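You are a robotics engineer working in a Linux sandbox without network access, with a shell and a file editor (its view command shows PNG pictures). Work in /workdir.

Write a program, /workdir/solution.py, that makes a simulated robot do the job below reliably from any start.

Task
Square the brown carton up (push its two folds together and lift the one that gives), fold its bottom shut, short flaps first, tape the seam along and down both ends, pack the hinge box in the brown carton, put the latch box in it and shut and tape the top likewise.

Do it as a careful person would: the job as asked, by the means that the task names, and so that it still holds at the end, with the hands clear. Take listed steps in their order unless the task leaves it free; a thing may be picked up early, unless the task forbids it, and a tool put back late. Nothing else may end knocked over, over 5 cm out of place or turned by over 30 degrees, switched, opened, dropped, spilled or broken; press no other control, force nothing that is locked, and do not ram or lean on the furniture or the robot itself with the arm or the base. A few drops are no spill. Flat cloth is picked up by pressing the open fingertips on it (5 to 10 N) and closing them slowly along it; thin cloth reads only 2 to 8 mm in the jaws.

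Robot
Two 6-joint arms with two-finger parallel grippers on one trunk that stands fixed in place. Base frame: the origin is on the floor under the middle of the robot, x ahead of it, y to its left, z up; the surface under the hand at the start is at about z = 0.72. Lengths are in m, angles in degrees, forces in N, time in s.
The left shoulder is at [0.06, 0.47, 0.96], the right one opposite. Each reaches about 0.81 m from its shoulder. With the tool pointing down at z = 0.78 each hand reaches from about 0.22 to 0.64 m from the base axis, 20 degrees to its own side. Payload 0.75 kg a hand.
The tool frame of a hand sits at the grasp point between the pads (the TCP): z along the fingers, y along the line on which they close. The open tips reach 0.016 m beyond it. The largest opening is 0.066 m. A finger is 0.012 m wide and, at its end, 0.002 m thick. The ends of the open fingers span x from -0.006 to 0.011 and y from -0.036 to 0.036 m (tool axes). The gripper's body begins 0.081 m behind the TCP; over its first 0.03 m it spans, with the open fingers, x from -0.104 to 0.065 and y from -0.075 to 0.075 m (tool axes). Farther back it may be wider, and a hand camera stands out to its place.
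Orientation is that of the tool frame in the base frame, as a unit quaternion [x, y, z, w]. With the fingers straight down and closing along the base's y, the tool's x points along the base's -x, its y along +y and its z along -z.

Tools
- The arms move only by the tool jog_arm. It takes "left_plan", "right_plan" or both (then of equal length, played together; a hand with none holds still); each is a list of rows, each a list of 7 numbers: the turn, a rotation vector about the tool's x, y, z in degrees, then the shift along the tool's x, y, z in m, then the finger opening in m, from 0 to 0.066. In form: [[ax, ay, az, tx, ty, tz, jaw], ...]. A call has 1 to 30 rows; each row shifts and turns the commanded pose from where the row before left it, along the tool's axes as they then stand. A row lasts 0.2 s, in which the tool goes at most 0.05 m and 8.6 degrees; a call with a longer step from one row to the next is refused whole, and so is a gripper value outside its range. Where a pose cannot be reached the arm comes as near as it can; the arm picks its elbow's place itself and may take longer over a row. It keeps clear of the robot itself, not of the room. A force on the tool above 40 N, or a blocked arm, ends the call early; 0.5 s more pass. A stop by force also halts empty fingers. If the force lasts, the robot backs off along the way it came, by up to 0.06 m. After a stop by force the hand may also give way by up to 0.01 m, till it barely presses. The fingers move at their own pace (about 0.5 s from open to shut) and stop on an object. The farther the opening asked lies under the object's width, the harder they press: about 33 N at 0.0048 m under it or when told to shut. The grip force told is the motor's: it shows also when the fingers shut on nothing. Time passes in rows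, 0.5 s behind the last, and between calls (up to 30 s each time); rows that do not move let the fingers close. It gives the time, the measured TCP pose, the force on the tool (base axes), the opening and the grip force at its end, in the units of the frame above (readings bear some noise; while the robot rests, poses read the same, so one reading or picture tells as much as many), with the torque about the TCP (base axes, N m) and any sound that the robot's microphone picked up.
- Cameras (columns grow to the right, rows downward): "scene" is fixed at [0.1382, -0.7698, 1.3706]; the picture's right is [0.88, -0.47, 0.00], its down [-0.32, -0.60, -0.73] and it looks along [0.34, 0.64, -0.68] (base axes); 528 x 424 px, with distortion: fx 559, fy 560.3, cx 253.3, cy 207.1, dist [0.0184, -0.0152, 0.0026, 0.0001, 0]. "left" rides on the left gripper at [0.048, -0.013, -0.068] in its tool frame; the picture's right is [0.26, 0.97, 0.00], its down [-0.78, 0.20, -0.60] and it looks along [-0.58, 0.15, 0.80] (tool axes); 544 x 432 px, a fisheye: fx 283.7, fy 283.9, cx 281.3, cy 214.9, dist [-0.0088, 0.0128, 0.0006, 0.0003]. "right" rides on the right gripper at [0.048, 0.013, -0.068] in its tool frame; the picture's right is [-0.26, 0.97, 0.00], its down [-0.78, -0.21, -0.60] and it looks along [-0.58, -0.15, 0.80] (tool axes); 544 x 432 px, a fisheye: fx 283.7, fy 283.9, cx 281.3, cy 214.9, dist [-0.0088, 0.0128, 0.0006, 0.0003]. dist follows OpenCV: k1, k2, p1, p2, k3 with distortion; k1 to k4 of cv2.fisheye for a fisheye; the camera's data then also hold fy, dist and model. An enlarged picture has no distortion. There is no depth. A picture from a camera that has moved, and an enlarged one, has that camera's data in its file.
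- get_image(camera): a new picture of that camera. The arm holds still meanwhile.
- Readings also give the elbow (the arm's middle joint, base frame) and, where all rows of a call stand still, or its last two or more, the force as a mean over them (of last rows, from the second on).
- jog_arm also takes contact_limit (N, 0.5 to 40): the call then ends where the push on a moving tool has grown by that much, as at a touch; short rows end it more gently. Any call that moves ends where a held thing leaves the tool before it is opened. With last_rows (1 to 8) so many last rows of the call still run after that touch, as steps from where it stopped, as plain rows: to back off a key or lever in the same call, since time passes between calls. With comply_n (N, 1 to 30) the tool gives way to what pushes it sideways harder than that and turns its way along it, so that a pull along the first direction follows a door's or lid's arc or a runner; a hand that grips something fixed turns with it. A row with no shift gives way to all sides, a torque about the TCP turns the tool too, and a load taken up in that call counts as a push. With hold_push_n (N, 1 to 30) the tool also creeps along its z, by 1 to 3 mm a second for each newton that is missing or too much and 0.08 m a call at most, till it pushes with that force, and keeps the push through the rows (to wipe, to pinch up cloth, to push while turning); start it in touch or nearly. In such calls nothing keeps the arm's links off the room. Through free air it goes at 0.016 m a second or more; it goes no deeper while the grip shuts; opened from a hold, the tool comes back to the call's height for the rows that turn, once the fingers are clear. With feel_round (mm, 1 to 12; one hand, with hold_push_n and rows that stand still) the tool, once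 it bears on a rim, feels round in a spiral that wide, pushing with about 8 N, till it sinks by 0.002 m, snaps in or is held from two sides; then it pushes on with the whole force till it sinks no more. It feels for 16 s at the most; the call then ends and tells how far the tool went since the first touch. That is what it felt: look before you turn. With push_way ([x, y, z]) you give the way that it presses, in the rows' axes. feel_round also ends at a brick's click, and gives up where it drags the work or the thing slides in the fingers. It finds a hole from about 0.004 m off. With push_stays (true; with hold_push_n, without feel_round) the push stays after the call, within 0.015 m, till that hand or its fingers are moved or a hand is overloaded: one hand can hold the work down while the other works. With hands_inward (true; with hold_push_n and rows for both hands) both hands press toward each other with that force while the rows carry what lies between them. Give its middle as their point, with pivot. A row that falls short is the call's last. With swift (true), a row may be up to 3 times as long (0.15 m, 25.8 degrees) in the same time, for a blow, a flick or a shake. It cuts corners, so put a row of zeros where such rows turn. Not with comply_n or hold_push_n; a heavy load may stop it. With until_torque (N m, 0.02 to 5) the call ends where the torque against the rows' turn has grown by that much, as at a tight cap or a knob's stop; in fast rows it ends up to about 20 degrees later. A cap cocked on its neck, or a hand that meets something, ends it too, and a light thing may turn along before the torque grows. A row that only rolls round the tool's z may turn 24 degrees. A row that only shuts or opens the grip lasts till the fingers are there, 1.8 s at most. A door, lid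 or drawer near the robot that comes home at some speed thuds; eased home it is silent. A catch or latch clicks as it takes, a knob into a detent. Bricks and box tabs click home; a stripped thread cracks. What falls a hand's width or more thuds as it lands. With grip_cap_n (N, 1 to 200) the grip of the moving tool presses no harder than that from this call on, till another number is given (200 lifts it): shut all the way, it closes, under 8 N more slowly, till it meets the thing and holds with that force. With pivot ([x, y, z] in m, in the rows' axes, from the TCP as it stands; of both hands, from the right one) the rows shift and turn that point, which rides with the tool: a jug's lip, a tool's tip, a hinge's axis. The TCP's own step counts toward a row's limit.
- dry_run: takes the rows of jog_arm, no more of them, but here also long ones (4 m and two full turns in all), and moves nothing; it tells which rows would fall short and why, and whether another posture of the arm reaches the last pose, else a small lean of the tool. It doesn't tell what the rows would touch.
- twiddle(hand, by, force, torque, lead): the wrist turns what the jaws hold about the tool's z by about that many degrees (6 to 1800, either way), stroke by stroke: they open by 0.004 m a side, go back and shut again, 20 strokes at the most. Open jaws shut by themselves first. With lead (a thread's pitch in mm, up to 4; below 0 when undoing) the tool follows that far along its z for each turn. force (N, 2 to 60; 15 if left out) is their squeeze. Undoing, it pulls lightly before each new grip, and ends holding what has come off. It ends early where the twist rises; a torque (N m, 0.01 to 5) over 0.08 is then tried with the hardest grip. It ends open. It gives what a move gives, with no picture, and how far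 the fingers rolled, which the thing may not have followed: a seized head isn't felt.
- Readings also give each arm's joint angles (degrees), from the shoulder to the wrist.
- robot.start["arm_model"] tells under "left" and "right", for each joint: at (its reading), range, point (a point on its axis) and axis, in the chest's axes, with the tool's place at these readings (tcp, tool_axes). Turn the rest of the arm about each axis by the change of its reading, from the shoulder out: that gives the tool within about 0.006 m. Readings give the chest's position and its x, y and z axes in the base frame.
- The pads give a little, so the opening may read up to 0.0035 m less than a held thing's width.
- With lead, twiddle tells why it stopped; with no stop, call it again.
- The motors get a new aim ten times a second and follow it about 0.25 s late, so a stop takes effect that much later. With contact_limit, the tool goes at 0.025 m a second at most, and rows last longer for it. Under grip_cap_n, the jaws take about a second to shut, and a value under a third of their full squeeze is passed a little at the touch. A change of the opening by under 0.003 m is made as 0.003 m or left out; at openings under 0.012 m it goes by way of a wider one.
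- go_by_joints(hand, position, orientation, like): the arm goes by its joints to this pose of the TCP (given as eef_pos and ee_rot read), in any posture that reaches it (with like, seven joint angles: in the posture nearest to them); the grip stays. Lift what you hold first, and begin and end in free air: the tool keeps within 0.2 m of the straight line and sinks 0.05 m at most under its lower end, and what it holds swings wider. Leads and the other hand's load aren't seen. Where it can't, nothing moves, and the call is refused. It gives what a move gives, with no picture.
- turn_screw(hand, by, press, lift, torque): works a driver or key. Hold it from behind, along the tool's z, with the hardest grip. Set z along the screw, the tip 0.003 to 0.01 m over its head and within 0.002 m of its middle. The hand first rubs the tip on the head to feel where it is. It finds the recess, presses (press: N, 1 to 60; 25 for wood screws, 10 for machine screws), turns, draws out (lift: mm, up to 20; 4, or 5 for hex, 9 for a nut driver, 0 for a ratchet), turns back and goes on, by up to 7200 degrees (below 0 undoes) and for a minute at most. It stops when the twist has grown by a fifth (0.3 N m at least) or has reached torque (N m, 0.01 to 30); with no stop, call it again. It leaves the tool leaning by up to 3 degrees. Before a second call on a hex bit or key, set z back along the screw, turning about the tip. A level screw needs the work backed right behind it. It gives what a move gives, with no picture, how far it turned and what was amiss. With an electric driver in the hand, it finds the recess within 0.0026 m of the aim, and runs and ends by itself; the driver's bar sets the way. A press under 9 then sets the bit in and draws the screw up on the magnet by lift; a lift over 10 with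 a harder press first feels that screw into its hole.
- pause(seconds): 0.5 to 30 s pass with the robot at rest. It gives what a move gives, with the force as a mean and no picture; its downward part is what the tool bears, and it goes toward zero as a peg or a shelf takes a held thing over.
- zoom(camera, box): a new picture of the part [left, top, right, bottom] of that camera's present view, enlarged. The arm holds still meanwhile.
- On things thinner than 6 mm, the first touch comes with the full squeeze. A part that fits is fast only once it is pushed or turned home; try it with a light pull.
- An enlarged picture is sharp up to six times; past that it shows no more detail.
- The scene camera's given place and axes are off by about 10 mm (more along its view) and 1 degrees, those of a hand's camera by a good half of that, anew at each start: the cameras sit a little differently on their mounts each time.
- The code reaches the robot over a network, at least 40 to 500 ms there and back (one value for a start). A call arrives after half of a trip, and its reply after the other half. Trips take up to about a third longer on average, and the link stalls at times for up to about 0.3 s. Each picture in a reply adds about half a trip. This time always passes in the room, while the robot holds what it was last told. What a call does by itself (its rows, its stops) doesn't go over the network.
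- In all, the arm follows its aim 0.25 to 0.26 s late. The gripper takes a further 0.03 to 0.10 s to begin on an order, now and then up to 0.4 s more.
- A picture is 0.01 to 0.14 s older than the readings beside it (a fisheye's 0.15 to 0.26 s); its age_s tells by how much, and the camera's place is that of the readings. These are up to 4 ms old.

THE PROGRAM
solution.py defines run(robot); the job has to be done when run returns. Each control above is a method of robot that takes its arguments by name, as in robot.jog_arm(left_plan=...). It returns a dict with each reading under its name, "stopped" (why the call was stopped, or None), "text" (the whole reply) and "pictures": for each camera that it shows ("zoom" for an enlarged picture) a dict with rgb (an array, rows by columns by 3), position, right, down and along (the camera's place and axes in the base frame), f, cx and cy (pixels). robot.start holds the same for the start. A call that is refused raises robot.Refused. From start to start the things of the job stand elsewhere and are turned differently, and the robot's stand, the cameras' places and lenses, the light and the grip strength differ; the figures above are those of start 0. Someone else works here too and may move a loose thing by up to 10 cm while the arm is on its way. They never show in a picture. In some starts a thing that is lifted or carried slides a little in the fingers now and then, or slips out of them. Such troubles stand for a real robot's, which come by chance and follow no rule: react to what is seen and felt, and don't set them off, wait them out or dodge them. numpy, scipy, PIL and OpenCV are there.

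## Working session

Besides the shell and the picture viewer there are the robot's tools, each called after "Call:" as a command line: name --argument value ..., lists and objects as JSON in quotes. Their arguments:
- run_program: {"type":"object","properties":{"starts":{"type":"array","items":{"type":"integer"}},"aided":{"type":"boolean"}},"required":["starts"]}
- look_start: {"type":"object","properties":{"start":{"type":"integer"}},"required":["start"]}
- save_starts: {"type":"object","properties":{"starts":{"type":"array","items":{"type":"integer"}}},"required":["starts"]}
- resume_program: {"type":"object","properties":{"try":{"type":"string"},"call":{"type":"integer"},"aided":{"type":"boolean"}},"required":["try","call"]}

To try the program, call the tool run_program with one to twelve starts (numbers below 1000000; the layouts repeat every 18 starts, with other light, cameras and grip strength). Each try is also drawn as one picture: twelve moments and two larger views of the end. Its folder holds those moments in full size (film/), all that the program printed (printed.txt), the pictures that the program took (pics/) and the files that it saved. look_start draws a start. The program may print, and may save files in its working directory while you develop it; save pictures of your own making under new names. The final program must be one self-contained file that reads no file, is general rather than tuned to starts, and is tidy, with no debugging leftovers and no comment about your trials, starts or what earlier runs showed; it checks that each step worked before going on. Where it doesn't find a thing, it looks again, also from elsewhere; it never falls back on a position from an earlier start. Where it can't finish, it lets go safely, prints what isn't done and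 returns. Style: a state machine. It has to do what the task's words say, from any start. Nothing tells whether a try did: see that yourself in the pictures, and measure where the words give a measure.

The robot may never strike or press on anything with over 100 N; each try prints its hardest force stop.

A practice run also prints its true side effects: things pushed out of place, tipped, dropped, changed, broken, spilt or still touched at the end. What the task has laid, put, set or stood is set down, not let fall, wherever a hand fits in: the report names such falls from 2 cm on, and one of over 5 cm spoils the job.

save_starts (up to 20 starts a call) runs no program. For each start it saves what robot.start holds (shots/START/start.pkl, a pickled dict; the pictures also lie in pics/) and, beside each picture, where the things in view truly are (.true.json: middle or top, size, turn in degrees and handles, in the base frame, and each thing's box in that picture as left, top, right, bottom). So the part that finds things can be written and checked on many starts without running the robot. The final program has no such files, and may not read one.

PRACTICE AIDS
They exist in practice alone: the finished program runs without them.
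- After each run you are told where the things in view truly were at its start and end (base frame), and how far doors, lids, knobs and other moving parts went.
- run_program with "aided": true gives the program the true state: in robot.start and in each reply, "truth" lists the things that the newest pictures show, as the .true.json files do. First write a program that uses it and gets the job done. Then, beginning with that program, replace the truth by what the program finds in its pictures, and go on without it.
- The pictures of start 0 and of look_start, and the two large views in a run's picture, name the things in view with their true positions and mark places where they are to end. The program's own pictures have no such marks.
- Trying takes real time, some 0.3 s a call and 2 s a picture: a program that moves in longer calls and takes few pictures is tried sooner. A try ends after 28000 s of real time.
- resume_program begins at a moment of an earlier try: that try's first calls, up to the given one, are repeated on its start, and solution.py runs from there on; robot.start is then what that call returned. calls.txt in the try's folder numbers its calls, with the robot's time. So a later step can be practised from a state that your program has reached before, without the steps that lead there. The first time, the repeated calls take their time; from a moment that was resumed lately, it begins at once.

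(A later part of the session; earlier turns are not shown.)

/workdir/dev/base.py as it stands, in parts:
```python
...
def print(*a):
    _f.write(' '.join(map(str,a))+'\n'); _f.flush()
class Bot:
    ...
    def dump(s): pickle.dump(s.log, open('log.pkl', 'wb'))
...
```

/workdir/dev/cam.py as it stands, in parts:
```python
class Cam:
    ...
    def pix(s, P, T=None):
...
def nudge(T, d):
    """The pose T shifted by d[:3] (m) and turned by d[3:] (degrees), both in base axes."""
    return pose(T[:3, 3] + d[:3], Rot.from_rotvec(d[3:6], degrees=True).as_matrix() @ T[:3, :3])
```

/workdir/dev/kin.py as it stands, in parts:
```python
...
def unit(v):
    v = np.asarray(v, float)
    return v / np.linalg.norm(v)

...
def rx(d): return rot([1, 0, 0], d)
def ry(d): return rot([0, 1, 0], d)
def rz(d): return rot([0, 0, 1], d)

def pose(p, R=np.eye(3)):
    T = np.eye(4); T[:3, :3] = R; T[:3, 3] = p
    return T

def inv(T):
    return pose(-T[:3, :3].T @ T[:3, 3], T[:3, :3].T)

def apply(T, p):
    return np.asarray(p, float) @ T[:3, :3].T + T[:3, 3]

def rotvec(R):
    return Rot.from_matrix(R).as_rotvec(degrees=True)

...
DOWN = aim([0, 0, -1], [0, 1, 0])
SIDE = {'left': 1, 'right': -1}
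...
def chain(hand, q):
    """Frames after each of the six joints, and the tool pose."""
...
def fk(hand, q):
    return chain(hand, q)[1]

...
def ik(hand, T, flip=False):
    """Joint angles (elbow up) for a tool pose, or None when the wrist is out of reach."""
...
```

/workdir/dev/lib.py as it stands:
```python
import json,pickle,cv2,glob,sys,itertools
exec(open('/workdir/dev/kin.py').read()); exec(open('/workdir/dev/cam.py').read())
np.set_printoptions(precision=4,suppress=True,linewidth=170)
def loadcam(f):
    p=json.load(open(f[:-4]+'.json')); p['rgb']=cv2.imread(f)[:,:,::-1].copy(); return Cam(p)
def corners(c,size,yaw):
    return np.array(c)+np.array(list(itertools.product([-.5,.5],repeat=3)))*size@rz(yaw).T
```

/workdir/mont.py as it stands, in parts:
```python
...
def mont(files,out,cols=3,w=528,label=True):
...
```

View /workdir/pics/m.png

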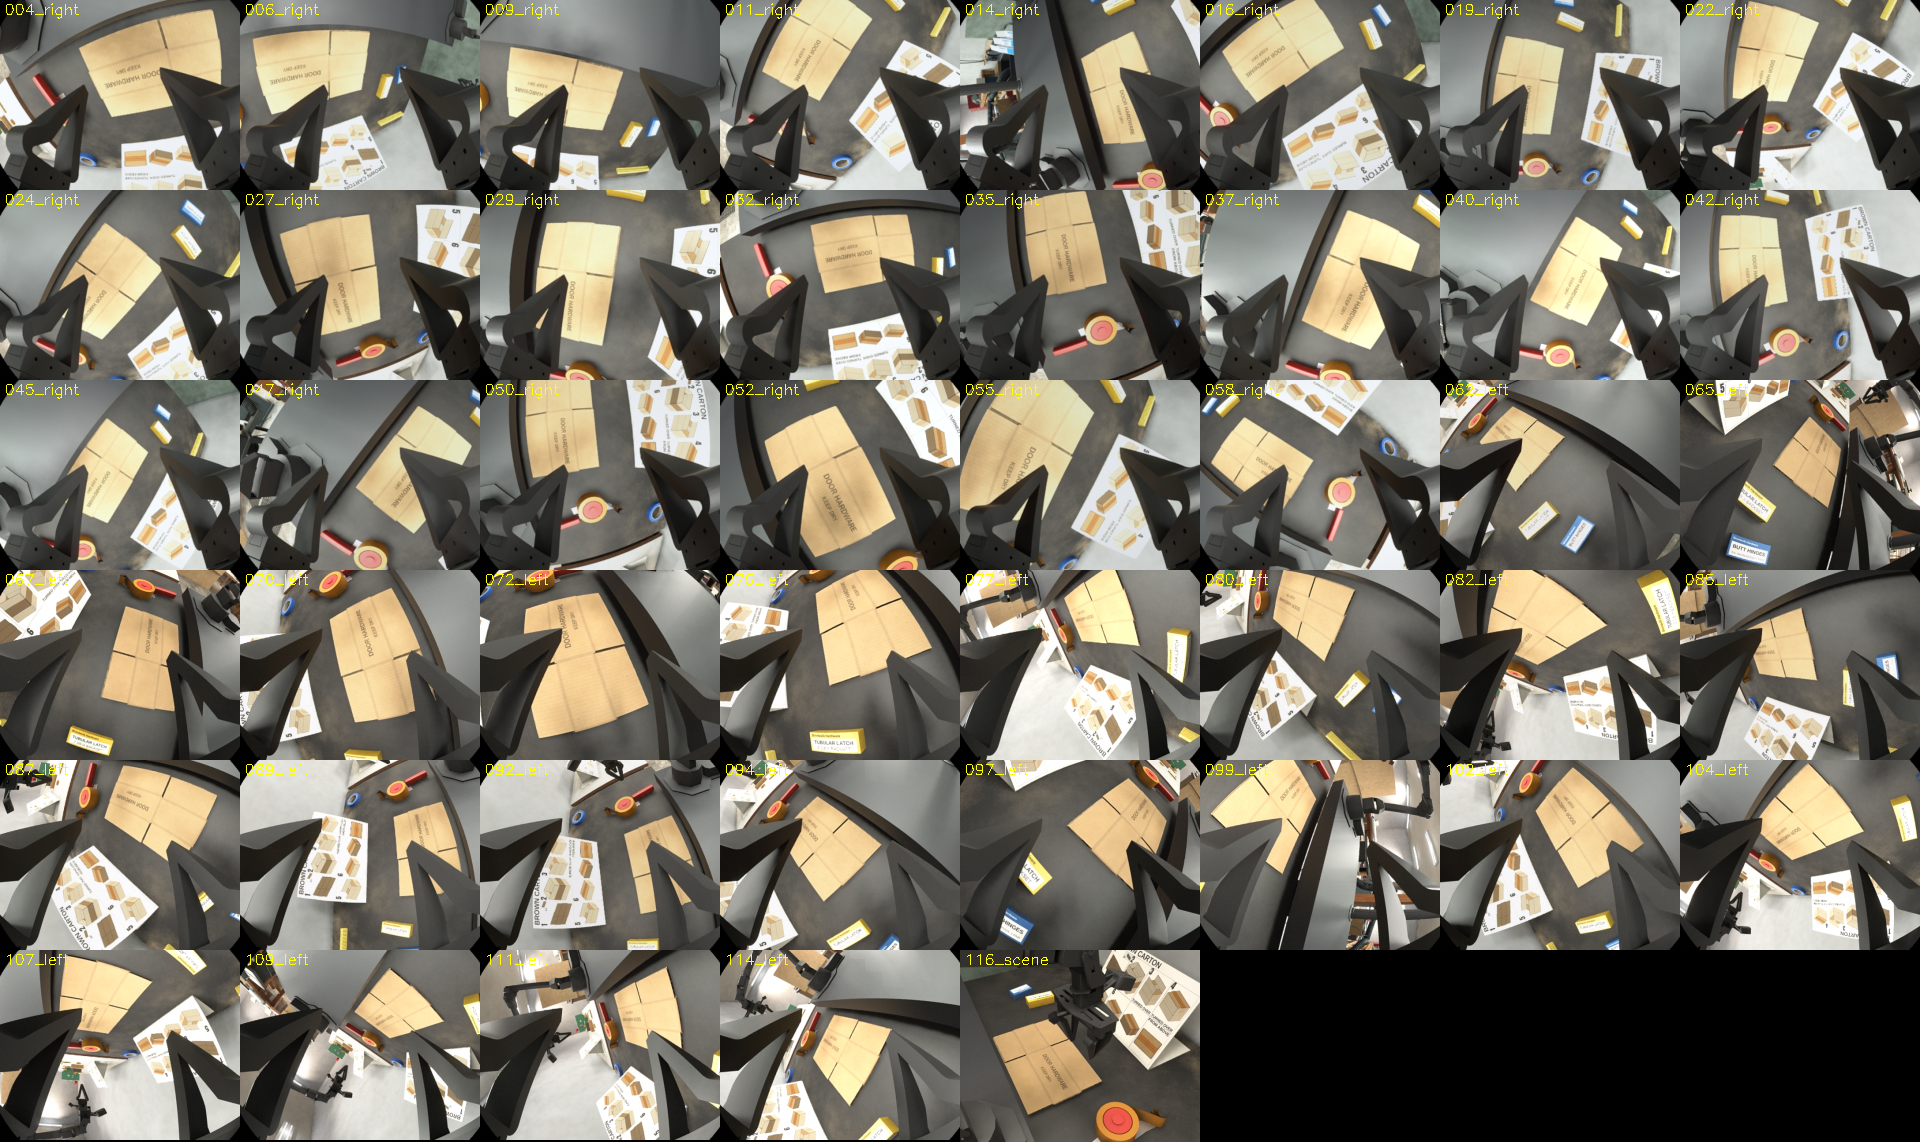

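```bash
cd /workdir/dev && cat > an1.py <<'EOF'
from lib import *
def jac(h,q):
    T=fk(h,q); J=np.zeros((6,6))
    for j in range(6):
        d=np.zeros(6); d[j]=1e-3; U=fk(h,q+d)
        J[:3,j]=(U[:3,3]-T[:3,3])/np.radians(1e-3); J[3:,j]=rotvec(U[:3,:3]@T[:3,:3].T)/1e-3
    return J
for run in ('007_start0','007_start14'):
  L=pickle.load(open(f'../runs/{run}/log.pkl','rb'))
  for h in SIDE:
    D=[];S=[];TA=[];Q=[];prev=None
    for i,(n,kw,r,c) in enumerate(L):
        if n=='get_image' and kw['camera']==h:
            qc=ik(h,c[h]); qm=ik(h,pose(r[h+'_eef_pos'],Rot.from_quat(r[h+'_ee_rot']).as_matrix()))
            qr=np.delete(r[h+'_joint angles'],2)
            tau=jac(h,qm).T@np.r_[r[h+'_wrist_force'],r[h+'_ft_torque']]
            if prev is not None: D.append(qr-qc); S.append(qc-prev); TA.append(tau); Q.append(qc)
            prev=qc
    D,S,TA,Q=map(np.array,(D,S,TA,Q))
    print(run,h)
    for j in range(6):
        s=np.sign(S[:,j]); m=abs(S[:,j])>3
        A=np.c_[s,np.ones(len(s))][m]; k=np.linalg.lstsq(A,D[m,j],rcond=None)[0]; k2=np.linalg.lstsq(A,TA[m,j],rcond=None)[0]
        print(j,'dq',k.round(2),'res',(D[m,j]-A@k).std().round(2),'tau',k2.round(2),'res',(TA[m,j]-A@k2).std().round(2),'kp',np.polyfit(np.radians(D[:,j]),TA[:,j],1).round(2))
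    if h=='left' and run=='007_start0': print(np.c_[S.round(0),D.round(2)][:12])
EOF
python3 an1.py
```

```text
Traceback (most recent call last):
  File "/workdir/dev/an1.py", line 14, in <module>
    qc=ik(h,c[h]); qm=ik(h,pose(r[h+'_eef_pos'],Rot.from_quat(r[h+'_ee_rot']).as_matrix()))
                                ~^^^^^^^^^^^^^^
KeyError: 'left_eef_pos'
```

```bash
cd /workdir/dev && sed -i "s/        if n=='get_image' and kw\['camera'\]==h:/        if 'left_eef_pos' in r: last=r\n        r=last\n        if n=='get_image' and kw['camera']==h:/" an1.py && python3 an1.py
```

```text
007_start0 left
0 dq [-0.13  0.02] res 0.13 tau [-0.19  0.02] res 1.23 kp [-9.95 -0.09]
1 dq [-1.   -0.03] res 0.23 tau [-0.98  0.27] res 0.77 kp [58.79  0.26]
2 dq [-0.46  0.27] res 0.22 tau [-2.47  0.31] res 0.67 kp [237.    -1.11]
3 dq [-0.14 -0.12] res 0.34 tau [0.07 0.04] res 0.42 kp [-0.01  0.07]
4 dq [-0.27  0.02] res 0.28 tau [-0.06 -0.12] res 1.67 kp [54.54 -0.15]
5 dq [-0.26 -0.05] res 0.27 tau [-0.01 -0.  ] res 0.06 kp [2.73 0.  ]
[[ -5.     7.     6.    36.   -29.    52.     0.11  -0.9   -0.18  -0.1    0.79  -0.43]
 [ 21.     7.   -31.   -31.   -13.    18.    -0.26  -0.77   0.23   0.27   0.75   0.09]
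 [ 27.    -1.    -0.   -39.   -13.     4.    -0.11   0.02   0.23  -0.23  -0.16   0.09]
 [-18.    11.     6.    56.    23.   -41.     0.19  -0.97  -0.2   -0.58  -0.38  -0.01]
 [ -3.   -20.    32.    28.   -21.   -56.     0.13   1.23  -0.16   0.11   0.25   0.05]
 [-19.   -11.     2.   -33.    28.   -63.     0.03   0.93   0.02   0.5   -0.09  -0.2 ]
 [ 21.   -15.    11.   -18.   -28.    72.    -0.08   0.76  -0.3    0.14   0.29  -0.4 ]
 [  5.    26.   -23.   -31.    -4.   -43.    -0.28  -0.97   0.41   0.09   0.6    0.22]
 [-19.   -17.     7.    21.    40.    13.     0.14   0.88  -0.33  -0.21  -0.13  -0.14]
 [ 13.    19.   -31.     4.   -16.    46.    -0.19  -1.18   0.87   0.02   0.37  -0.69]
 [ 15.   -17.    12.   -38.   -35.    83.     0.02   1.21   0.05  -0.08   0.13  -0.22]
 [ -7.    15.   -23.    31.    19.   -29.     0.5   -1.13   0.94  -0.94  -0.66   0.73]]
007_start0 right
0 dq [ 0.   -0.39] res 0.41 tau [-0.13 -0.03] res 0.8 kp [49.38  0.31]
1 dq [-0.81 -0.06] res 0.36 tau [-0.17  0.26] res 0.61 kp [17.91  0.17]
2 dq [-0.5   0.21] res 0.23 tau [-2.33  0.18] res 0.76 kp [220.38  -0.74]
3 dq [-0.19  0.47] res 0.67 tau [0.01 0.02] res 0.38 kp [11.22 -0.09]
4 dq [-0.41  0.09] res 0.38 tau [ 0.86 -0.15] res 1.21 kp [-88.29   0.03]
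5 dq [-0.17 -0.54] res 0.61 tau [-0.    0.01] res 0.03 kp [-0.63 -0.01]
007_start14 left
0 dq [-0.12  0.07] res 0.14 tau [-0.72  0.14] res 0.98 kp [120.38   0.09]
1 dq [-0.88  0.13] res 0.22 tau [-0.37  0.26] res 0.71 kp [20.31  0.44]
2 dq [-0.51  0.17] res 0.25 tau [-3.33 -0.03] res 0.81 kp [304.37  -0.75]
3 dq [-0.12 -0.  ] res 0.59 tau [-0.14 -0.23] res 0.48 kp [-5.99 -0.18]
4 dq [-0.14 -0.09] res 0.22 tau [0.77 0.33] res 1.77 kp [-133.78    0.2 ]
5 dq [-0.22  0.03] res 0.61 tau [-0.04  0.01] res 0.07 kp [3.19 0.01]
007_start14 right
0 dq [-0.15 -0.09] res 0.24 tau [-0.29 -0.41] res 0.85 kp [73.83 -0.3 ]
1 dq [-0.85  0.19] res 0.38 tau [-0.5   0.26] res 1.12 kp [34.42  0.36]
2 dq [-0.54  0.12] res 0.23 tau [-2.97  0.59] res 0.85 kp [236.41   0.23]
3 dq [-0.27 -0.03] res 0.35 tau [0.06 0.08] res 0.5 kp [3.22 0.08]
4 dq [-0.32  0.16] res 0.37 tau [0.71 0.2 ] res 1.58 kp [-112.34    0.47]
5 dq [-0.2  -0.07] res 0.39 tau [-0.03 -0.01] res 0.03 kp [ 1.28 -0.02]
```

```bash
cd /workdir/dev && cat > an2.py <<'EOF'
from lib import *
from scipy.optimize import least_squares
for run in ('007_start0','007_start14'):
  L=pickle.load(open(f'../runs/{run}/log.pkl','rb'))
  st=pickle.load(open(f'../shots/{run.split("start")[1]}/start.pkl','rb'))
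  for h in SIDE:
    C=[];Q=[]
    for i,(n,kw,r,c) in enumerate(L):
        if 'left_eef_pos' in r: last=r
        if n=='get_image' and kw['camera']==h:
            C.append(c[h]); Q.append(np.delete(last[h+'_joint angles'],2))
    Q=np.array(Q); T0=pose(st[h+'_eef_pos'],Rot.from_quat(st[h+'_ee_rot']).as_matrix())
    def res(x):
        E=nudge(T0,np.r_[x[:3]/1000,x[3:6]])@inv(T0)
        qc=np.array([ik(h,E@c) for c in C]); s=np.diff(qc,axis=0); m=abs(s)>4
        return ((Q[1:]-qc[1:]+np.sign(s)*x[6:12])*m)
    o=least_squares(lambda x:res(x).ravel(),np.zeros(12),loss='soft_l1',f_scale=0.1)
    print(run,h,o.x.round(2),'res',res(o.x).std(0).round(2),'to DOWN',rotvec(DOWN@T0[:3,:3].T).round(2))
    if h=='right' and run=='007_start0': print(res(o.x).round(2))
EOF
python3 an2.py
```

```text
007_start0 left [-0.59  0.78 -0.61  0.08 -0.05  0.    0.16  0.96  0.48  0.2   0.26  0.25] res [0.1  0.19 0.22 0.29 0.25 0.27] to DOWN [-0.46 -0.34  0.  ]
007_start0 right [ 0.3  -0.92  0.87  0.27 -0.21  0.14  0.14  0.8   0.48  0.24  0.34  0.29] res [0.26 0.35 0.19 0.32 0.24 0.26] to DOWN [ 0.46 -0.46 -0.11]
[[ 0.19  0.13 -0.22 -0.    0.05  0.54]
 [ 0.01  0.24 -0.03 -0.38 -0.18  0.37]
 [ 0.01  0.   -0.07  0.   -0.    0.1 ]
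 [-0.13  0.04  0.46  0.   -0.05 -0.08]
 [-0.19  0.88  0.    0.13 -0.05  0.05]
 [ 0.2   0.23  0.15 -0.   -0.13  0.31]
 [ 0.07  0.18  0.13 -0.07  0.04  0.39]
 [ 0.06  0.   -0.07 -0.18 -0.04  0.18]
 [ 0.    0.    0.   -0.09  0.1  -0.08]
 [ 0.13  0.33 -0.02 -0.1   0.08  0.36]
 [-0.36  0.62 -0.    0.3   0.25 -0.15]
 [-0.42  0.1   0.11  0.69  0.57 -0.27]
 [-0.12 -0.1  -0.09  0.    0.2  -0.  ]
 [ 0.02 -0.3  -0.06  0.    0.36  0.36]
 [-0.93 -0.6   0.44  0.9   0.82 -0.  ]
 [-0.    0.03 -0.15 -0.21  0.01  0.  ]
 [ 0.02 -0.22  0.09  0.   -0.08 -0.1 ]
 [-0.    0.11  0.04  0.31  0.36 -0.09]
 [ 0.    0.16 -0.3  -0.6   0.1   0.  ]
 [ 0.01  0.05  0.16  0.08 -0.04 -0.33]
 [ 0.36 -0.77  0.33 -0.12  0.13  0.63]]
007_start14 left [ 0.08 -0.62  0.17 -0.16 -0.15  0.08  0.1   0.82  0.63  0.33  0.14  0.22] res [0.11 0.2  0.2  0.43 0.2  0.49] to DOWN [-0.69 -0.46  0.11]
007_start14 right [-0.13 -0.23  1.49  0.1  -0.26  0.07  0.18  0.66  0.6   0.28  0.27  0.24] res [0.19 0.45 0.23 0.26 0.28 0.28] to DOWN [ 0.46 -0.46 -0.11]
```

```bash
cd /workdir/dev && cat > an3.py <<'EOF'
from lib import *
ims=[]
for h in ('right','left'):
  for run in ('007_start0','007_start14'):
    fs=sorted(glob.glob(f'../runs/{run}/pics/*_{h}.png'))
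    A=np.array([cv2.imread(f).astype(np.float32) for f in fs])
    yel=(A[...,2]-A[...,0]).clip(0,None).max(0)
    ims.append(cv2.cvtColor(np.clip(yel*3,0,255).astype(np.uint8),cv2.COLOR_GRAY2BGR))
    c=loadcam(fs[0]); 
sys.path.append('..'); from mont import mont
mont(ims,'../pics/m.png',4,480)
EOF
python3 an3.py; cd ..; python3 -c "
import cv2,numpy as np
a=cv2.imread('runs/005_start0/v0.png')[270:544,110:320]; b=cv2.imread('runs/005_start0/v1.png')[270:544,110:320]
m=np.hstack([a,b]); m=cv2.resize(m,None,fx=3,fy=3,interpolation=cv2.INTER_CUBIC)[::-1,::-1]
m=(255*(m/255.)**0.6).astype(np.uint8); cv2.imwrite('pics/m2.png',m)"
```

```text
(no output)
```

View /workdir/pics/m.png

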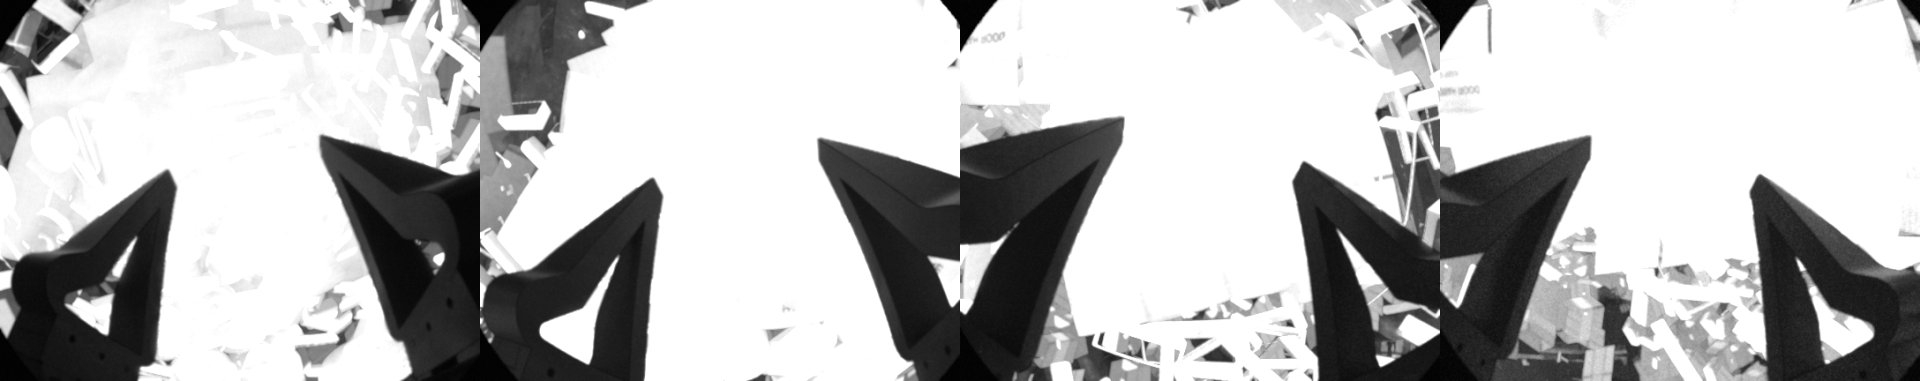

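View /workdir/pics/m2.png

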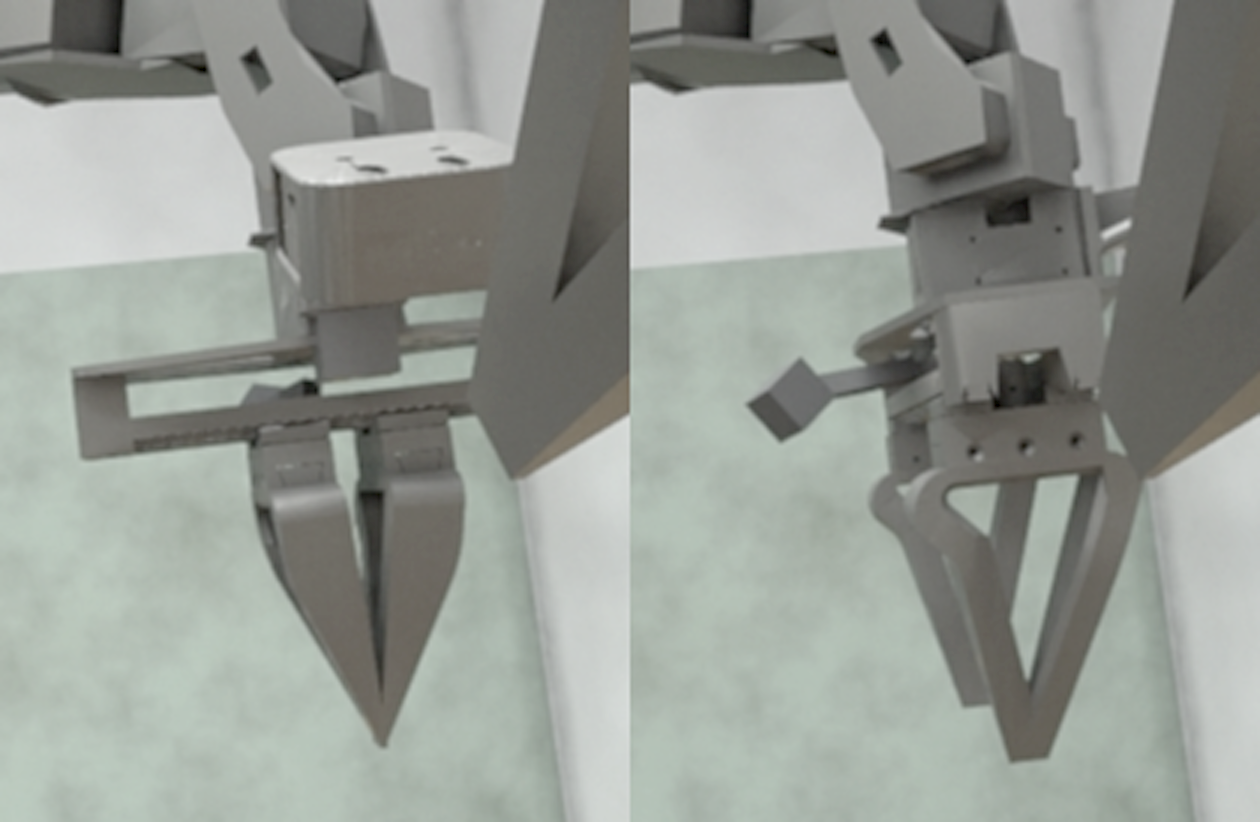

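```bash
cd /workdir/dev && cat > an4.py <<'EOF'
from lib import *
from scipy.optimize import least_squares
from scipy.ndimage import map_coordinates
def sample(poly,ds=0.008,closed=True):
    P=[];D=[]
    n=len(poly)
    for i in range(n if closed else n-1):
        a,b=np.array(poly[i]),np.array(poly[(i+1)%n]); l=np.linalg.norm(b-a)
        if l<0.012: continue
        k=int(l/ds)
        for t in (np.arange(k)+.5)/k: P.append(a+(b-a)*t); D.append((b-a)/l)
    return np.array(P),np.array(D)
def flat(c,yaw,g=np.zeros(8)):
    # top face outline, counter-clockwise from above; local x along yaw(-90 => -y), y=+x world
    zl,zm,zr=0.7275,0.7325,0.7325
    xl,xm,xr=-0.11-g[0],0.04,0.26+g[1]; s,l=0.118+g[2],0.1215+g[3]; i1,i2=0.003+g[4],0.003+g[5]
    poly=[(xl,-.042,zl),(xl+i1,-.042,zl),(xl+i1,-s,zl),(xm-.003,-s,zm),(xm+.003,-l,zm),(xr-i2,-l,zr),(xr-i2,-.045,zr),(xr,-.045,zr),(xr,.045,zr),(xr-i2,.045,zr),(xr-i2,l,zr),(xm+.003,l,zm),(xm-.003,s,zm),(xl+i1,s,zl),(xl+i1,.042,zl),(xl,.042,zl)]
    return np.array(poly)@rz(yaw).T+[c[0],c[1],0]
def search(img,cam,T,P,D,r,ok=None):
    u=cam.pix(P,T); t=cam.pix(P+D*1e-3,T)-u; t/=np.linalg.norm(t,axis=1,keepdims=True); n=np.c_[-t[:,1],t[:,0]]  # outward
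    s=np.arange(-r-1,r+1.01,0.5); X=u[:,None]+n[:,None]*s[None,:,None]
    v=map_coordinates(img,[X[...,1],X[...,0]],order=1,cval=np.nan)
    g=np.nan_to_num(v[:,:-4]-v[:,4:]); ss=s[2:-2]
    k=np.argmax(g*(1-0.3*abs(ss)/r),1); i=np.arange(len(u)); k=np.clip(k,1,len(ss)-2)
    a,b,c=g[i,k-1],g[i,k],g[i,k+1]; d=ss[k]+0.25*np.clip((a-c)/np.minimum(a-2*b+c,-1e-6),-1,1)
    tgt=u+n*d[:,None]; good=b>25
    if ok is not None: good&=map_coordinates(ok,[tgt[:,1],tgt[:,0]],order=0,cval=0)>0
    return good,tgt,n
def boxtop(t):
    l,w,h=t['size']; return np.array([(-l/2,-w/2,h/2),(l/2,-w/2,h/2),(l/2,w/2,h/2),(-l/2,w/2,h/2)])@rz(t['yaw']).T+t['centre']
def boxsil(t,o):
    from scipy.spatial import ConvexHull
    C=corners(t['centre'],t['size'],t['yaw']); z=unit(np.array(t['centre'])-o); x=unit(np.cross(z,[.3,.5,.1])); y=np.cross(x,z)
    q=(C-o); q=np.c_[q@x,q@y]/(q@z)[:,None]; return C[ConvexHull(q).vertices]
if __name__=='__main__':
  out={}; vis=[]
  for run in sys.argv[1:]:
    L=pickle.load(open(f'../runs/{run}/log.pkl','rb')); tr={}
    for n,kw,r,c in L:
        for t in r['truth']: tr[t['name']]=t
    for h in SIDE:
        fs=sorted(glob.glob(f'../runs/{run}/pics/*_{h}.png'))[1:]
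        A=np.array([cv2.imread(f).astype(np.float32) for f in fs]); yel=(A[...,2]-A[...,0]).max(0)
        ok=cv2.erode(((yel>38)|(A.mean(3).max(0)>200)).astype(np.uint8),np.ones((7,7),np.uint8))
        R=[]
        for n,kw,r,c in L:
            if 'left_eef_pos' in r: last=r
            if n=='get_image' and kw['camera']==h: R.append((last,c[h]))
        res=[]
        for f,(r,c) in zip(fs,R):
            cam=loadcam(f); rgb=cam.rgb.astype(np.float32)
            img=cv2.GaussianBlur(rgb[...,0]*0.5+rgb[...,1]*0.5,(0,0),0.6); mx=cv2.GaussianBlur(rgb.max(2),(0,0),0.6)
            ym=cv2.GaussianBlur(((rgb[...,0]-rgb[...,2]>40)&(rgb[...,1]>110)).astype(np.float32),(0,0),2)
            ct=tr['brown carton']; poly=flat(ct['centre'],ct['yaw']); P,D=sample(poly)
            N=np.cross(D,[0,0,1]); best=(-1e9,None)
            for a in np.arange(-8,8.1,1):
                for b in np.arange(-8,8.1,1):
                    T=cam.told@pose([0,0,0],rx(a)@ry(b)); ui=cam.pix(P-N*0.008,T); uo=cam.pix(P+N*0.008,T)
                    sc=(map_coordinates(ym,ui.T[::-1],order=1)-map_coordinates(ym,uo.T[::-1],order=1)).sum()
                    if sc>best[0]: best=(sc,T)
            T=best[1]
            for it,rad in enumerate((12,8,5,3,3,2)):
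                sets=[(img,P,D)]
                if it>=2: sets+=[(mx,*sample(boxsil(tr[k],T[:3,3]),0.006)) for k in('hinge box','latch box')]
                PP=[];TT=[];NN=[]
                for im,p,d in sets:
                    g,tg,nn=search(im,cam,T,p,d,rad,ok); PP.append(p[g]);TT.append(tg[g]);NN.append(nn[g])
                PP,TT,NN=map(np.vstack,(PP,TT,NN))
                fun=lambda x:np.r_[((cam.pix(PP,nudge(T,x*[1e-3,1e-3,1e-3,1,1,1]))-TT)*NN).sum(1),x[:3]*0.02,x[3:]*0.05]
                o=least_squares(fun,np.zeros(6),loss='cauchy',f_scale=max(0.4,rad/5)); T=nudge(T,o.x*[1e-3,1e-3,1e-3,1,1,1])
            cov=np.linalg.inv(o.jac.T@o.jac); sd=np.sqrt(np.diag(cov))
            M=pose(r[h+'_eef_pos'],Rot.from_quat(r[h+'_ee_rot']).as_matrix())
            res.append(dict(T=T,told=cam.told,M=M,q=np.delete(r[h+'_joint angles'],2),qc=ik(h,c),H=o.jac.T@o.jac,f=f,PP=PP,TT=TT,NN=NN))
            print(run,f[-13:],len(PP),np.median(abs(o.fun)).round(2),((T[:3,3]-cam.told[:3,3])*1e3).round(1),rotvec(T[:3,:3]@cam.told[:3,:3].T).round(1),'sd',sd.round(1),file=open('/tmp/an4.txt','a'))
            v=cam.rgb[:,:,::-1].copy()
            for u in cam.pix(PP,T): cv2.circle(v,tuple(map(int,u.round())),1,(0,0,255),-1)
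            vis.append(v)
        out[run,h]=res
  pickle.dump(out,open('poses.pkl','wb'))
  sys.path.append('..'); from mont import mont
  mont(vis[::11],'../pics/m.png',4,480)
EOF
rm -f /tmp/an4.txt; python3 an4.py 007_start0 007_start14; awk 'NR%4==1' /tmp/an4.txt
```

```text
007_start0 /062_left.png 207 0.16 [ -3.4  -3.5 -11. ] [ 1.1 -1.4 -3.9] sd [1.7 0.7 0.9 0.1 0.3 0.1]
007_start0 /072_left.png 122 0.1 [ -8.7  -4.9 -13.1] [ 0.2 -2.4 -4.1] sd [1.7 0.8 0.8 0.2 0.3 0.1]
007_start0 /082_left.png 162 0.16 [ 3.3 -6.9 -3.6] [ 2.3 -1.6 -3.6] sd [1.3 0.5 0.7 0.1 0.3 0.1]
007_start0 /092_left.png 142 0.13 [ -0.4 -10.1 -12.6] [ 2.7 -3.2 -2.1] sd [5.1 3.5 1.5 0.4 0.6 0.1]
007_start0 /102_left.png 201 0.09 [ 2.2 -5.4 -9.7] [ 1.9 -1.9 -3.5] sd [1.8 1.2 1.2 0.1 0.3 0.1]
007_start0 /111_left.png 126 0.11 [ 2.1 -8.9 -4.1] [ 0.2 -1.9 -4.2] sd [2.2 0.8 1.2 0.1 0.3 0.1]
007_start0 009_right.png 205 0.1 [-7.5 -5.8  0.3] [ 1.3 -4.3  5.9] sd [1.7 1.4 1.1 0.1 0.3 0.1]
007_start0 019_right.png 188 0.14 [-12.5   4.5   2.2] [-3.  -6.6  4.2] sd [7.4 4.1 1.6 0.4 0.9 0.2]
007_start0 029_right.png 148 0.1 [-10.6   6.7   3.5] [-1.9 -6.   4.9] sd [1.3 1.8 0.6 0.2 0.2 0.1]
007_start0 040_right.png 228 0.09 [-7.7  0.9 -0.2] [-1.9 -5.7  4.1] sd [2.3 1.4 1.2 0.1 0.3 0.1]
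007_start0 050_right.png 103 0.13 [-8.2 18.4  2.8] [-6.4 -4.3  5. ] sd [12.4  3.9  1.1  0.5  1.5  0.1]
007_start14 /062_left.png 174 0.2 [13.   1.3 -7.7] [ 0.8  1.1 -2.2] sd [2.  0.8 1.3 0.1 0.3 0.1]
007_start14 /072_left.png 202 0.14 [ 4.8  4.5 -5. ] [ 1.8  0.5 -1.2] sd [1.1 0.9 1.4 0.1 0.2 0.1]
007_start14 /082_left.png 176 0.18 [11.2  5.7 -6.3] [ 1.5  1.2 -1.4] sd [2.  0.7 1.1 0.1 0.3 0.1]
007_start14 /092_left.png 179 0.21 [ 6.7  7.2 -3.2] [ 1.8  0.6 -1. ] sd [1.1 0.7 0.5 0.1 0.2 0.1]
007_start14 /101_left.png 79 0.22 [ 3.6 -2.1  6.2] [ 0.3  0.1 -2.8] sd [13.5  6.2 34.7  3.1  1.1  0.7]
007_start14 /111_left.png 135 0.14 [ 5.2 -0.8 -3.5] [ 1.5  0.4 -0.6] sd [2.5 0.7 1.1 0.1 0.5 0.1]
007_start14 009_right.png 246 0.19 [ 6.5 -3.5  9.4] [ 4.9  2.2 -1.8] sd [3.6 1.5 1.4 0.2 0.4 0.1]
007_start14 019_right.png 190 0.14 [ 4.6 -0.1  8.3] [ 5.3  1.4 -1.9] sd [1.6 1.4 1.5 0.1 0.2 0.1]
007_start14 029_right.png 146 0.14 [2.9 1.2 6.7] [ 3.3  3.3 -3.9] sd [3.1 1.4 1.8 0.2 0.6 0.1]
007_start14 039_right.png 86 0.11 [ 6.5 -1.2  5.5] [ 2.3  3.1 -4.3] sd [1.6 2.  0.4 0.3 0.3 0.2]
007_start14 049_right.png 110 0.1 [-0.5 -8.3 -1. ] [ 1.4  2.3 -3.5] sd [1.1 1.2 1.2 0.2 0.2 0.2]
```

View /workdir/pics/m.png

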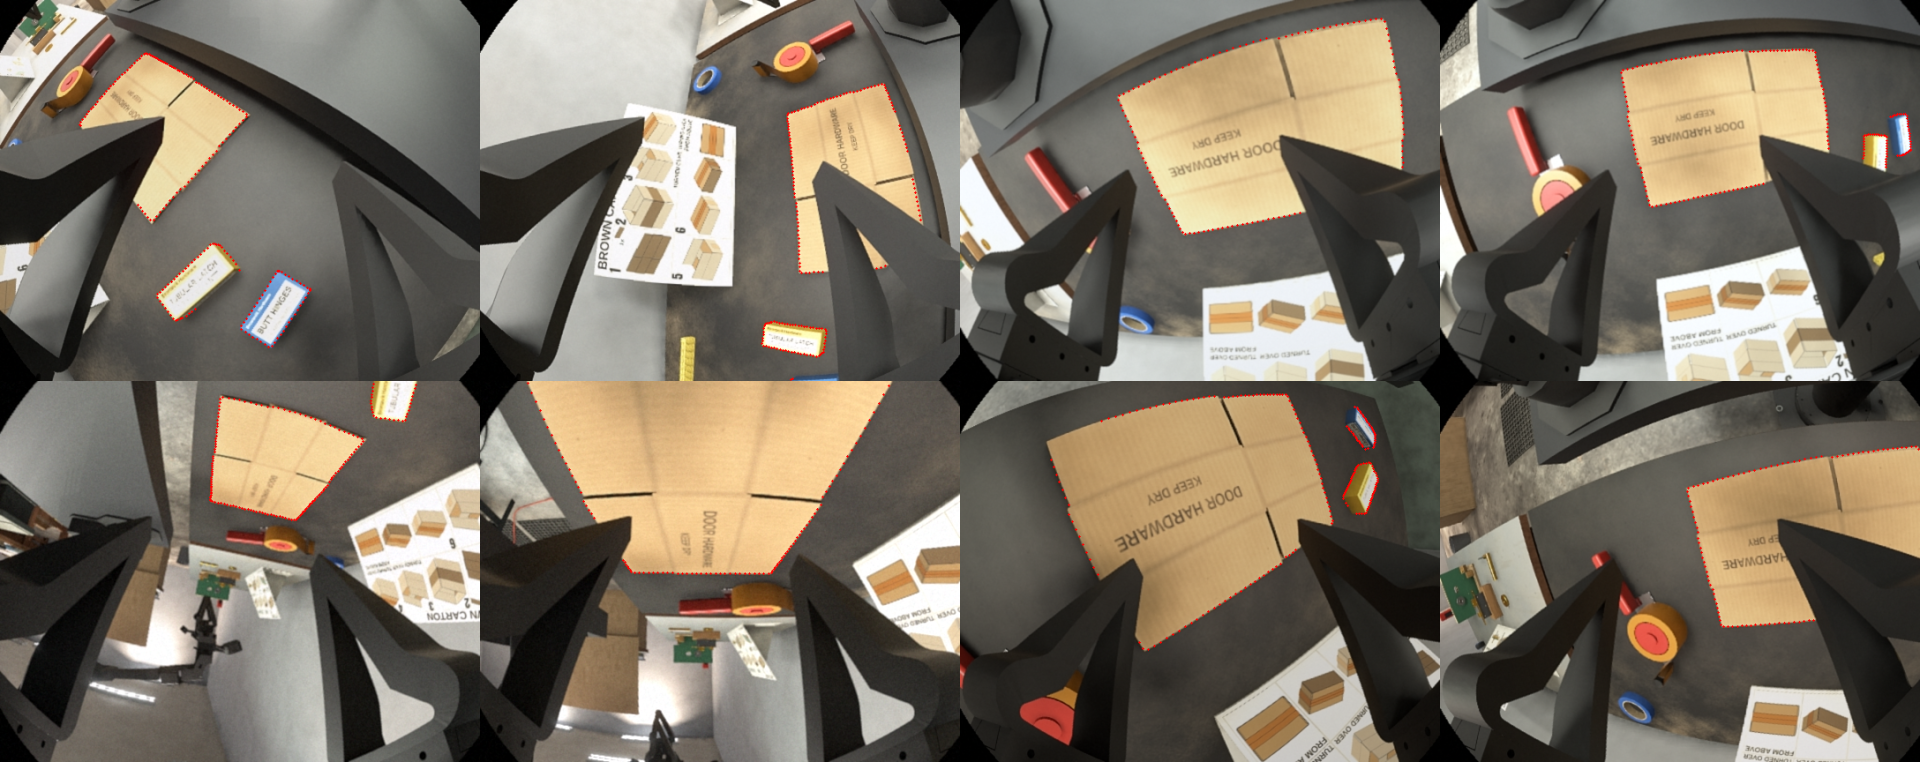

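```bash
cd /workdir/dev && cat > an5.py <<'EOF'
from lib import *
from scipy.optimize import least_squares
D=pickle.load(open(sys.argv[1] if len(sys.argv)>1 else 'poses.pkl','rb'))
MASS=[(1,0.80,[0.02,0,0.206]),(2,0.32,[0.106,0,0]),(3,0.41,[0.051,0,0]),(4,0.115,[0.047,0,0.01]),(5,0.65,[0.0,0,0.01])]
AX=lambda h:[np.array(a) for a in ([0,0,-SIDE[h]],[0,1,0],[0,1,0],[-SIDE[h],0,0],[0,1,0],[-SIDE[h],0,0])]
def grav(h,q):
    F,_=chain(h,q); t=np.zeros(6)
    for j in range(6):
        a=F[j][:3,:3]@AX(h)[j]
        for k,m,c in MASS:
            if k>=j: t[j]+=a@np.cross(apply(F[k],c)-F[j][:3,3],[0,0,-9.81*m])
    return t
for (run,h),res in D.items():
    res=[r for r in res if len(r['PP'])>70]
    for r in res:
        r['q']=ik(h,r['M']); r['g']=grav(h,r['q']); r['C']=inv(r['M'])@r['told']; r['s']=np.sign(r['qc']-r['q'])
        w,v=np.linalg.eigh(r['H']); r['W']=(v/np.sqrt(1/w+0.0)).T
    def pred(x,r,mode):
        q=r['q'].copy(); W=np.eye(4)
        if 'o' in mode: q=q+x[6:12]
        if 'f' in mode: q=q+x[12:18]*r['g']
        if 'b' in mode: q=q+x[18:24]*np.where(abs(r['g'])>0.03,np.sign(r['g']),0)
        if 's' in mode: q=q+x[24:30]*r['s']
        if 'w' in mode: W=nudge(pose([0.06,0.47*SIDE[h],0.83]),x[30:36]*[1e-3,1e-3,1e-3,1,1,1])@pose([-0.06,-0.47*SIDE[h],-0.83])
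        return W@fk(h,q)@pose(x[:3]*1e-3,Rot.from_rotvec(x[3:6],degrees=True).as_matrix())@r['C']
    def err(x,r,mode):
        T=pred(x,r,mode); return np.r_[(T[:3,3]-r['T'][:3,3])*1e3,rotvec(T[:3,:3]@r['T'][:3,:3].T)]
    print(run,h,len(res))
    for mode in ('','o','of','ob','os','ow','ofbsw'):
        fun=lambda x:np.r_[np.concatenate([r['W']@err(x,r,mode) for r in res]),x*0.05]
        o=least_squares(fun,np.zeros(36),loss='soft_l1',f_scale=3,max_nfev=25)
        E=np.array([err(o.x,r,mode) for r in res])
        print('  %-6s'%mode,'cost %.0f'%o.cost,'mad',np.median(abs(E),0).round(2),'tool',o.x[:6].round(1),*[k+str(o.x[i:i+6].round(2)) for k,i in zip('ofbsw',(6,12,18,24,30)) if k in mode])
EOF
python3 an5.py
```

```text
007_start0 left 22
         cost 5427 mad [2.18 1.09 2.36 0.76 0.62 0.92] tool [-3.7  3.7  9.7 -1.8  0.7  3.8]
  o      cost 332 mad [1.77 0.75 0.9  0.16 0.24 0.15] tool [-5.8 -0.1  6.5 -0.2  0.1  0.9] o[ 0.55  0.76 -0.96 -2.36  1.49 -0.92]
  of     cost 289 mad [2.05 0.76 0.95 0.14 0.27 0.14] tool [-5.6 -0.1  6.3 -0.2  0.1  0.8] o[ 0.62  1.   -1.52 -2.5   1.41 -0.87] f[ 0.   -0.03  0.15 -0.16 -0.03 -1.3 ]
  ob     cost 316 mad [1.98 0.67 0.91 0.14 0.3  0.12] tool [-5.9 -0.   7.1 -0.2  0.1  0.9] o[ 0.55  0.32 -0.45 -2.36  1.49 -0.88] b[ 0.    0.32 -0.45  0.06  0.07 -0.02]
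  os     cost 280 mad [1.4  0.83 1.04 0.13 0.19 0.18] tool [-5.8  0.   6.3 -0.2  0.1  1. ] o[ 0.55  0.8  -0.99 -2.32  1.47 -0.92] s[-0.02 -0.04 -0.02 -0.07 -0.05  0.01]
  ow     cost 271 mad [1.51 0.84 0.76 0.15 0.21 0.15] tool [-5.6  0.3  4.3 -0.2  0.1  0.9] o[ 0.22  0.11 -0.49 -2.37  1.53 -0.96] w[ 1.04 -3.56 -1.51  0.19  0.15 -0.28]
  ofbsw  cost 209 mad [1.45 0.64 0.68 0.11 0.2  0.15] tool [-5.3  0.5  4.8 -0.3  0.2  1.1] o[ 0.21  0.05 -0.42 -2.31  1.36 -1.02] f[-0.    0.03  0.13  0.62 -0.36  2.32] b[-0.    0.05 -0.42 -0.14  0.13 -0.11] s[-0.04 -0.   -0.   -0.06 -0.02  0.04] w[ 0.48 -4.21  0.18  0.02  0.29 -0.2 ]
007_start0 right 21
         cost 4579 mad [8.35 3.44 1.43 0.88 1.69 0.46] tool [ 1.   7.1 -3.8  0.2 -2.9 -6.2]
  o      cost 325 mad [3.13 1.91 0.52 0.21 0.43 0.1 ] tool [ 7.5  2.9 -8.8 -0.6 -0.4 -2.7] o[ 1.22 -0.01  0.62 -3.03 -1.77 -2.67]
  of     cost 285 mad [2.03 2.25 0.52 0.19 0.31 0.11] tool [ 7.   3.4 -7.9 -0.5 -0.3 -2.7] o[ 1.25 -0.7   0.84 -3.02 -1.88 -2.66] f[-0.    0.06  0.04  0.28  0.16  0.65]
  ob     cost 314 mad [2.84 1.92 0.46 0.21 0.4  0.09] tool [ 7.3  3.2 -8.3 -0.6 -0.3 -2.7] o[ 1.21 -0.08  0.35 -3.   -1.75 -2.68] b[-0.   -0.08  0.35  0.07  0.02 -0.06]
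  os     cost 262 mad [2.33 1.54 0.43 0.2  0.33 0.1 ] tool [ 7.5  2.9 -7.6 -0.5 -0.4 -2.7] o[ 1.18 -0.26  0.77 -3.04 -1.79 -2.68] s[ 0.03 -0.04 -0.03 -0.08 -0.06 -0.03]
  ow     cost 266 mad [1.17 1.16 0.7  0.13 0.12 0.05] tool [ 6.2  2.7 -8.9 -0.6 -0.2 -2.8] o[ 0.6   0.34  0.39 -3.09 -1.74 -2.71] w[-3.46  2.16 -0.72 -0.18 -0.62  0.35]
  ofbsw  cost 161 mad [0.8  1.01 0.38 0.14 0.15 0.08] tool [ 5.3  3.  -5.5 -0.5 -0.2 -2.7] o[ 0.48 -0.34  0.7  -3.06 -1.93 -2.79] f[-0.    0.06 -0.1   0.52  0.47  0.49] b[-0.   -0.34  0.7   0.04  0.01  0.08] s[-0.   -0.06 -0.04 -0.07 -0.06 -0.03] w[-2.56  2.82  2.51 -0.17 -0.38  0.49]
007_start14 left 22
         cost 2349 mad [3.6  1.69 2.58 0.54 0.61 0.49] tool [4.2 5.8 4.6 0.3 2.  1. ]
  o      cost 365 mad [4.72 1.06 2.3  0.28 0.55 0.25] tool [ 1.6  6.3  3.5 -0.   0.2  0.2] o[ 0.03  0.38 -0.66 -0.91  1.96 -0.18]
  of     cost 293 mad [3.99 0.89 2.35 0.29 0.52 0.24] tool [2.3 6.2 2.  0.  0.1 0.1] o[ 0.08  1.13 -1.35 -1.    1.99 -0.18] f[-0.   -0.06  0.08 -0.14  0.07  2.13]
  ob     cost 345 mad [4.66 1.18 2.3  0.3  0.5  0.23] tool [ 1.4  6.3  3.5 -0.   0.2  0.2] o[ 0.06  0.19 -0.34 -0.94  1.92 -0.2 ] b[-0.    0.19 -0.34 -0.06  0.03  0.13]
  os     cost 303 mad [4.5  1.09 2.28 0.29 0.54 0.28] tool [1.7 6.3 3.3 0.  0.2 0.2] o[ 0.01  0.45 -0.72 -0.9   1.97 -0.19] s[-0.04 -0.01 -0.01  0.04 -0.07 -0.01]
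  ow     cost 190 mad [1.65 0.77 1.76 0.18 0.08 0.17] tool [ 3.5  5.7  0.6 -0.  -0.1  0.2] o[ 0.12 -0.06 -0.17 -0.98  2.03 -0.14] w[ 6.05 -3.69  0.06 -0.08  0.61 -0.06]
  ofbsw  cost 152 mad [1.75 0.85 1.67 0.18 0.14 0.17] tool [ 3.2  6.1  2.2  0.  -0.   0.1] o[ 0.11 -0.05 -0.23 -0.94  1.93 -0.21] f[ 0.    0.01  0.11  0.55  0.15 -3.05] b[-0.   -0.05 -0.23 -0.11 -0.05  0.14] s[-0.02  0.02  0.02  0.04 -0.03  0.  ] w[ 5.81 -3.02  1.25 -0.12  0.54 -0.08]
007_start14 right 22
         cost 6116 mad [5.15 3.14 3.23 0.53 1.35 0.97] tool [ 6.4  0.3 -3.2 -1.4  4.2  3.4]
  o      cost 477 mad [2.56 0.78 0.53 0.16 0.34 0.11] tool [ 2.2 -0.7  1.3 -0.2  0.7  0.8] o[-1.46 -0.13 -0.23  3.44  1.38  0.85]
  of     cost 320 mad [1.15 1.07 1.21 0.19 0.2  0.1 ] tool [ 4.4 -1.3 -0.6 -0.3  0.5  0.8] o[-1.43  0.79 -0.92  3.31  1.38  0.79] f[-0.   -0.04  0.08 -0.86 -0.28  0.32]
  ob     cost 394 mad [2.14 1.14 0.98 0.13 0.23 0.11] tool [ 2.9 -0.9 -0.1 -0.2  0.6  0.8] o[-1.43  0.12 -0.21  3.36  1.36  0.83] b[ 0.    0.12 -0.21 -0.18 -0.01 -0.04]
  os     cost 458 mad [2.89 0.95 0.53 0.19 0.37 0.11] tool [ 2.2 -0.9  1.5 -0.2  0.7  0.8] o[-1.44 -0.2  -0.18  3.4   1.36  0.84] s[-0.03 -0.05 -0.02 -0.01 -0.05 -0.04]
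  ow     cost 130 mad [1.05 0.61 0.73 0.09 0.14 0.11] tool [ 5.3 -1.9  1.6 -0.3  0.4  0.9] o[-0.47  0.13  0.24  3.52  1.06  0.92] w[ 6.95 -2.65  1.81  0.23 -0.11 -0.47]
  ofbsw  cost 90 mad [1.11 0.74 0.39 0.11 0.16 0.07] tool [ 5.6 -1.7 -0.2 -0.3  0.4  1. ] o[-0.42 -0.32  0.44  3.56  1.07  1.01] f[ 0.    0.06 -0.09 -0.16 -0.26 -1.73] b[ 0.   -0.32  0.44  0.01  0.06  0.09] s[-0.04 -0.03 -0.01 -0.02  0.05  0.03] w[ 8.83 -2.41 -1.17  0.21 -0.08 -0.42]
```

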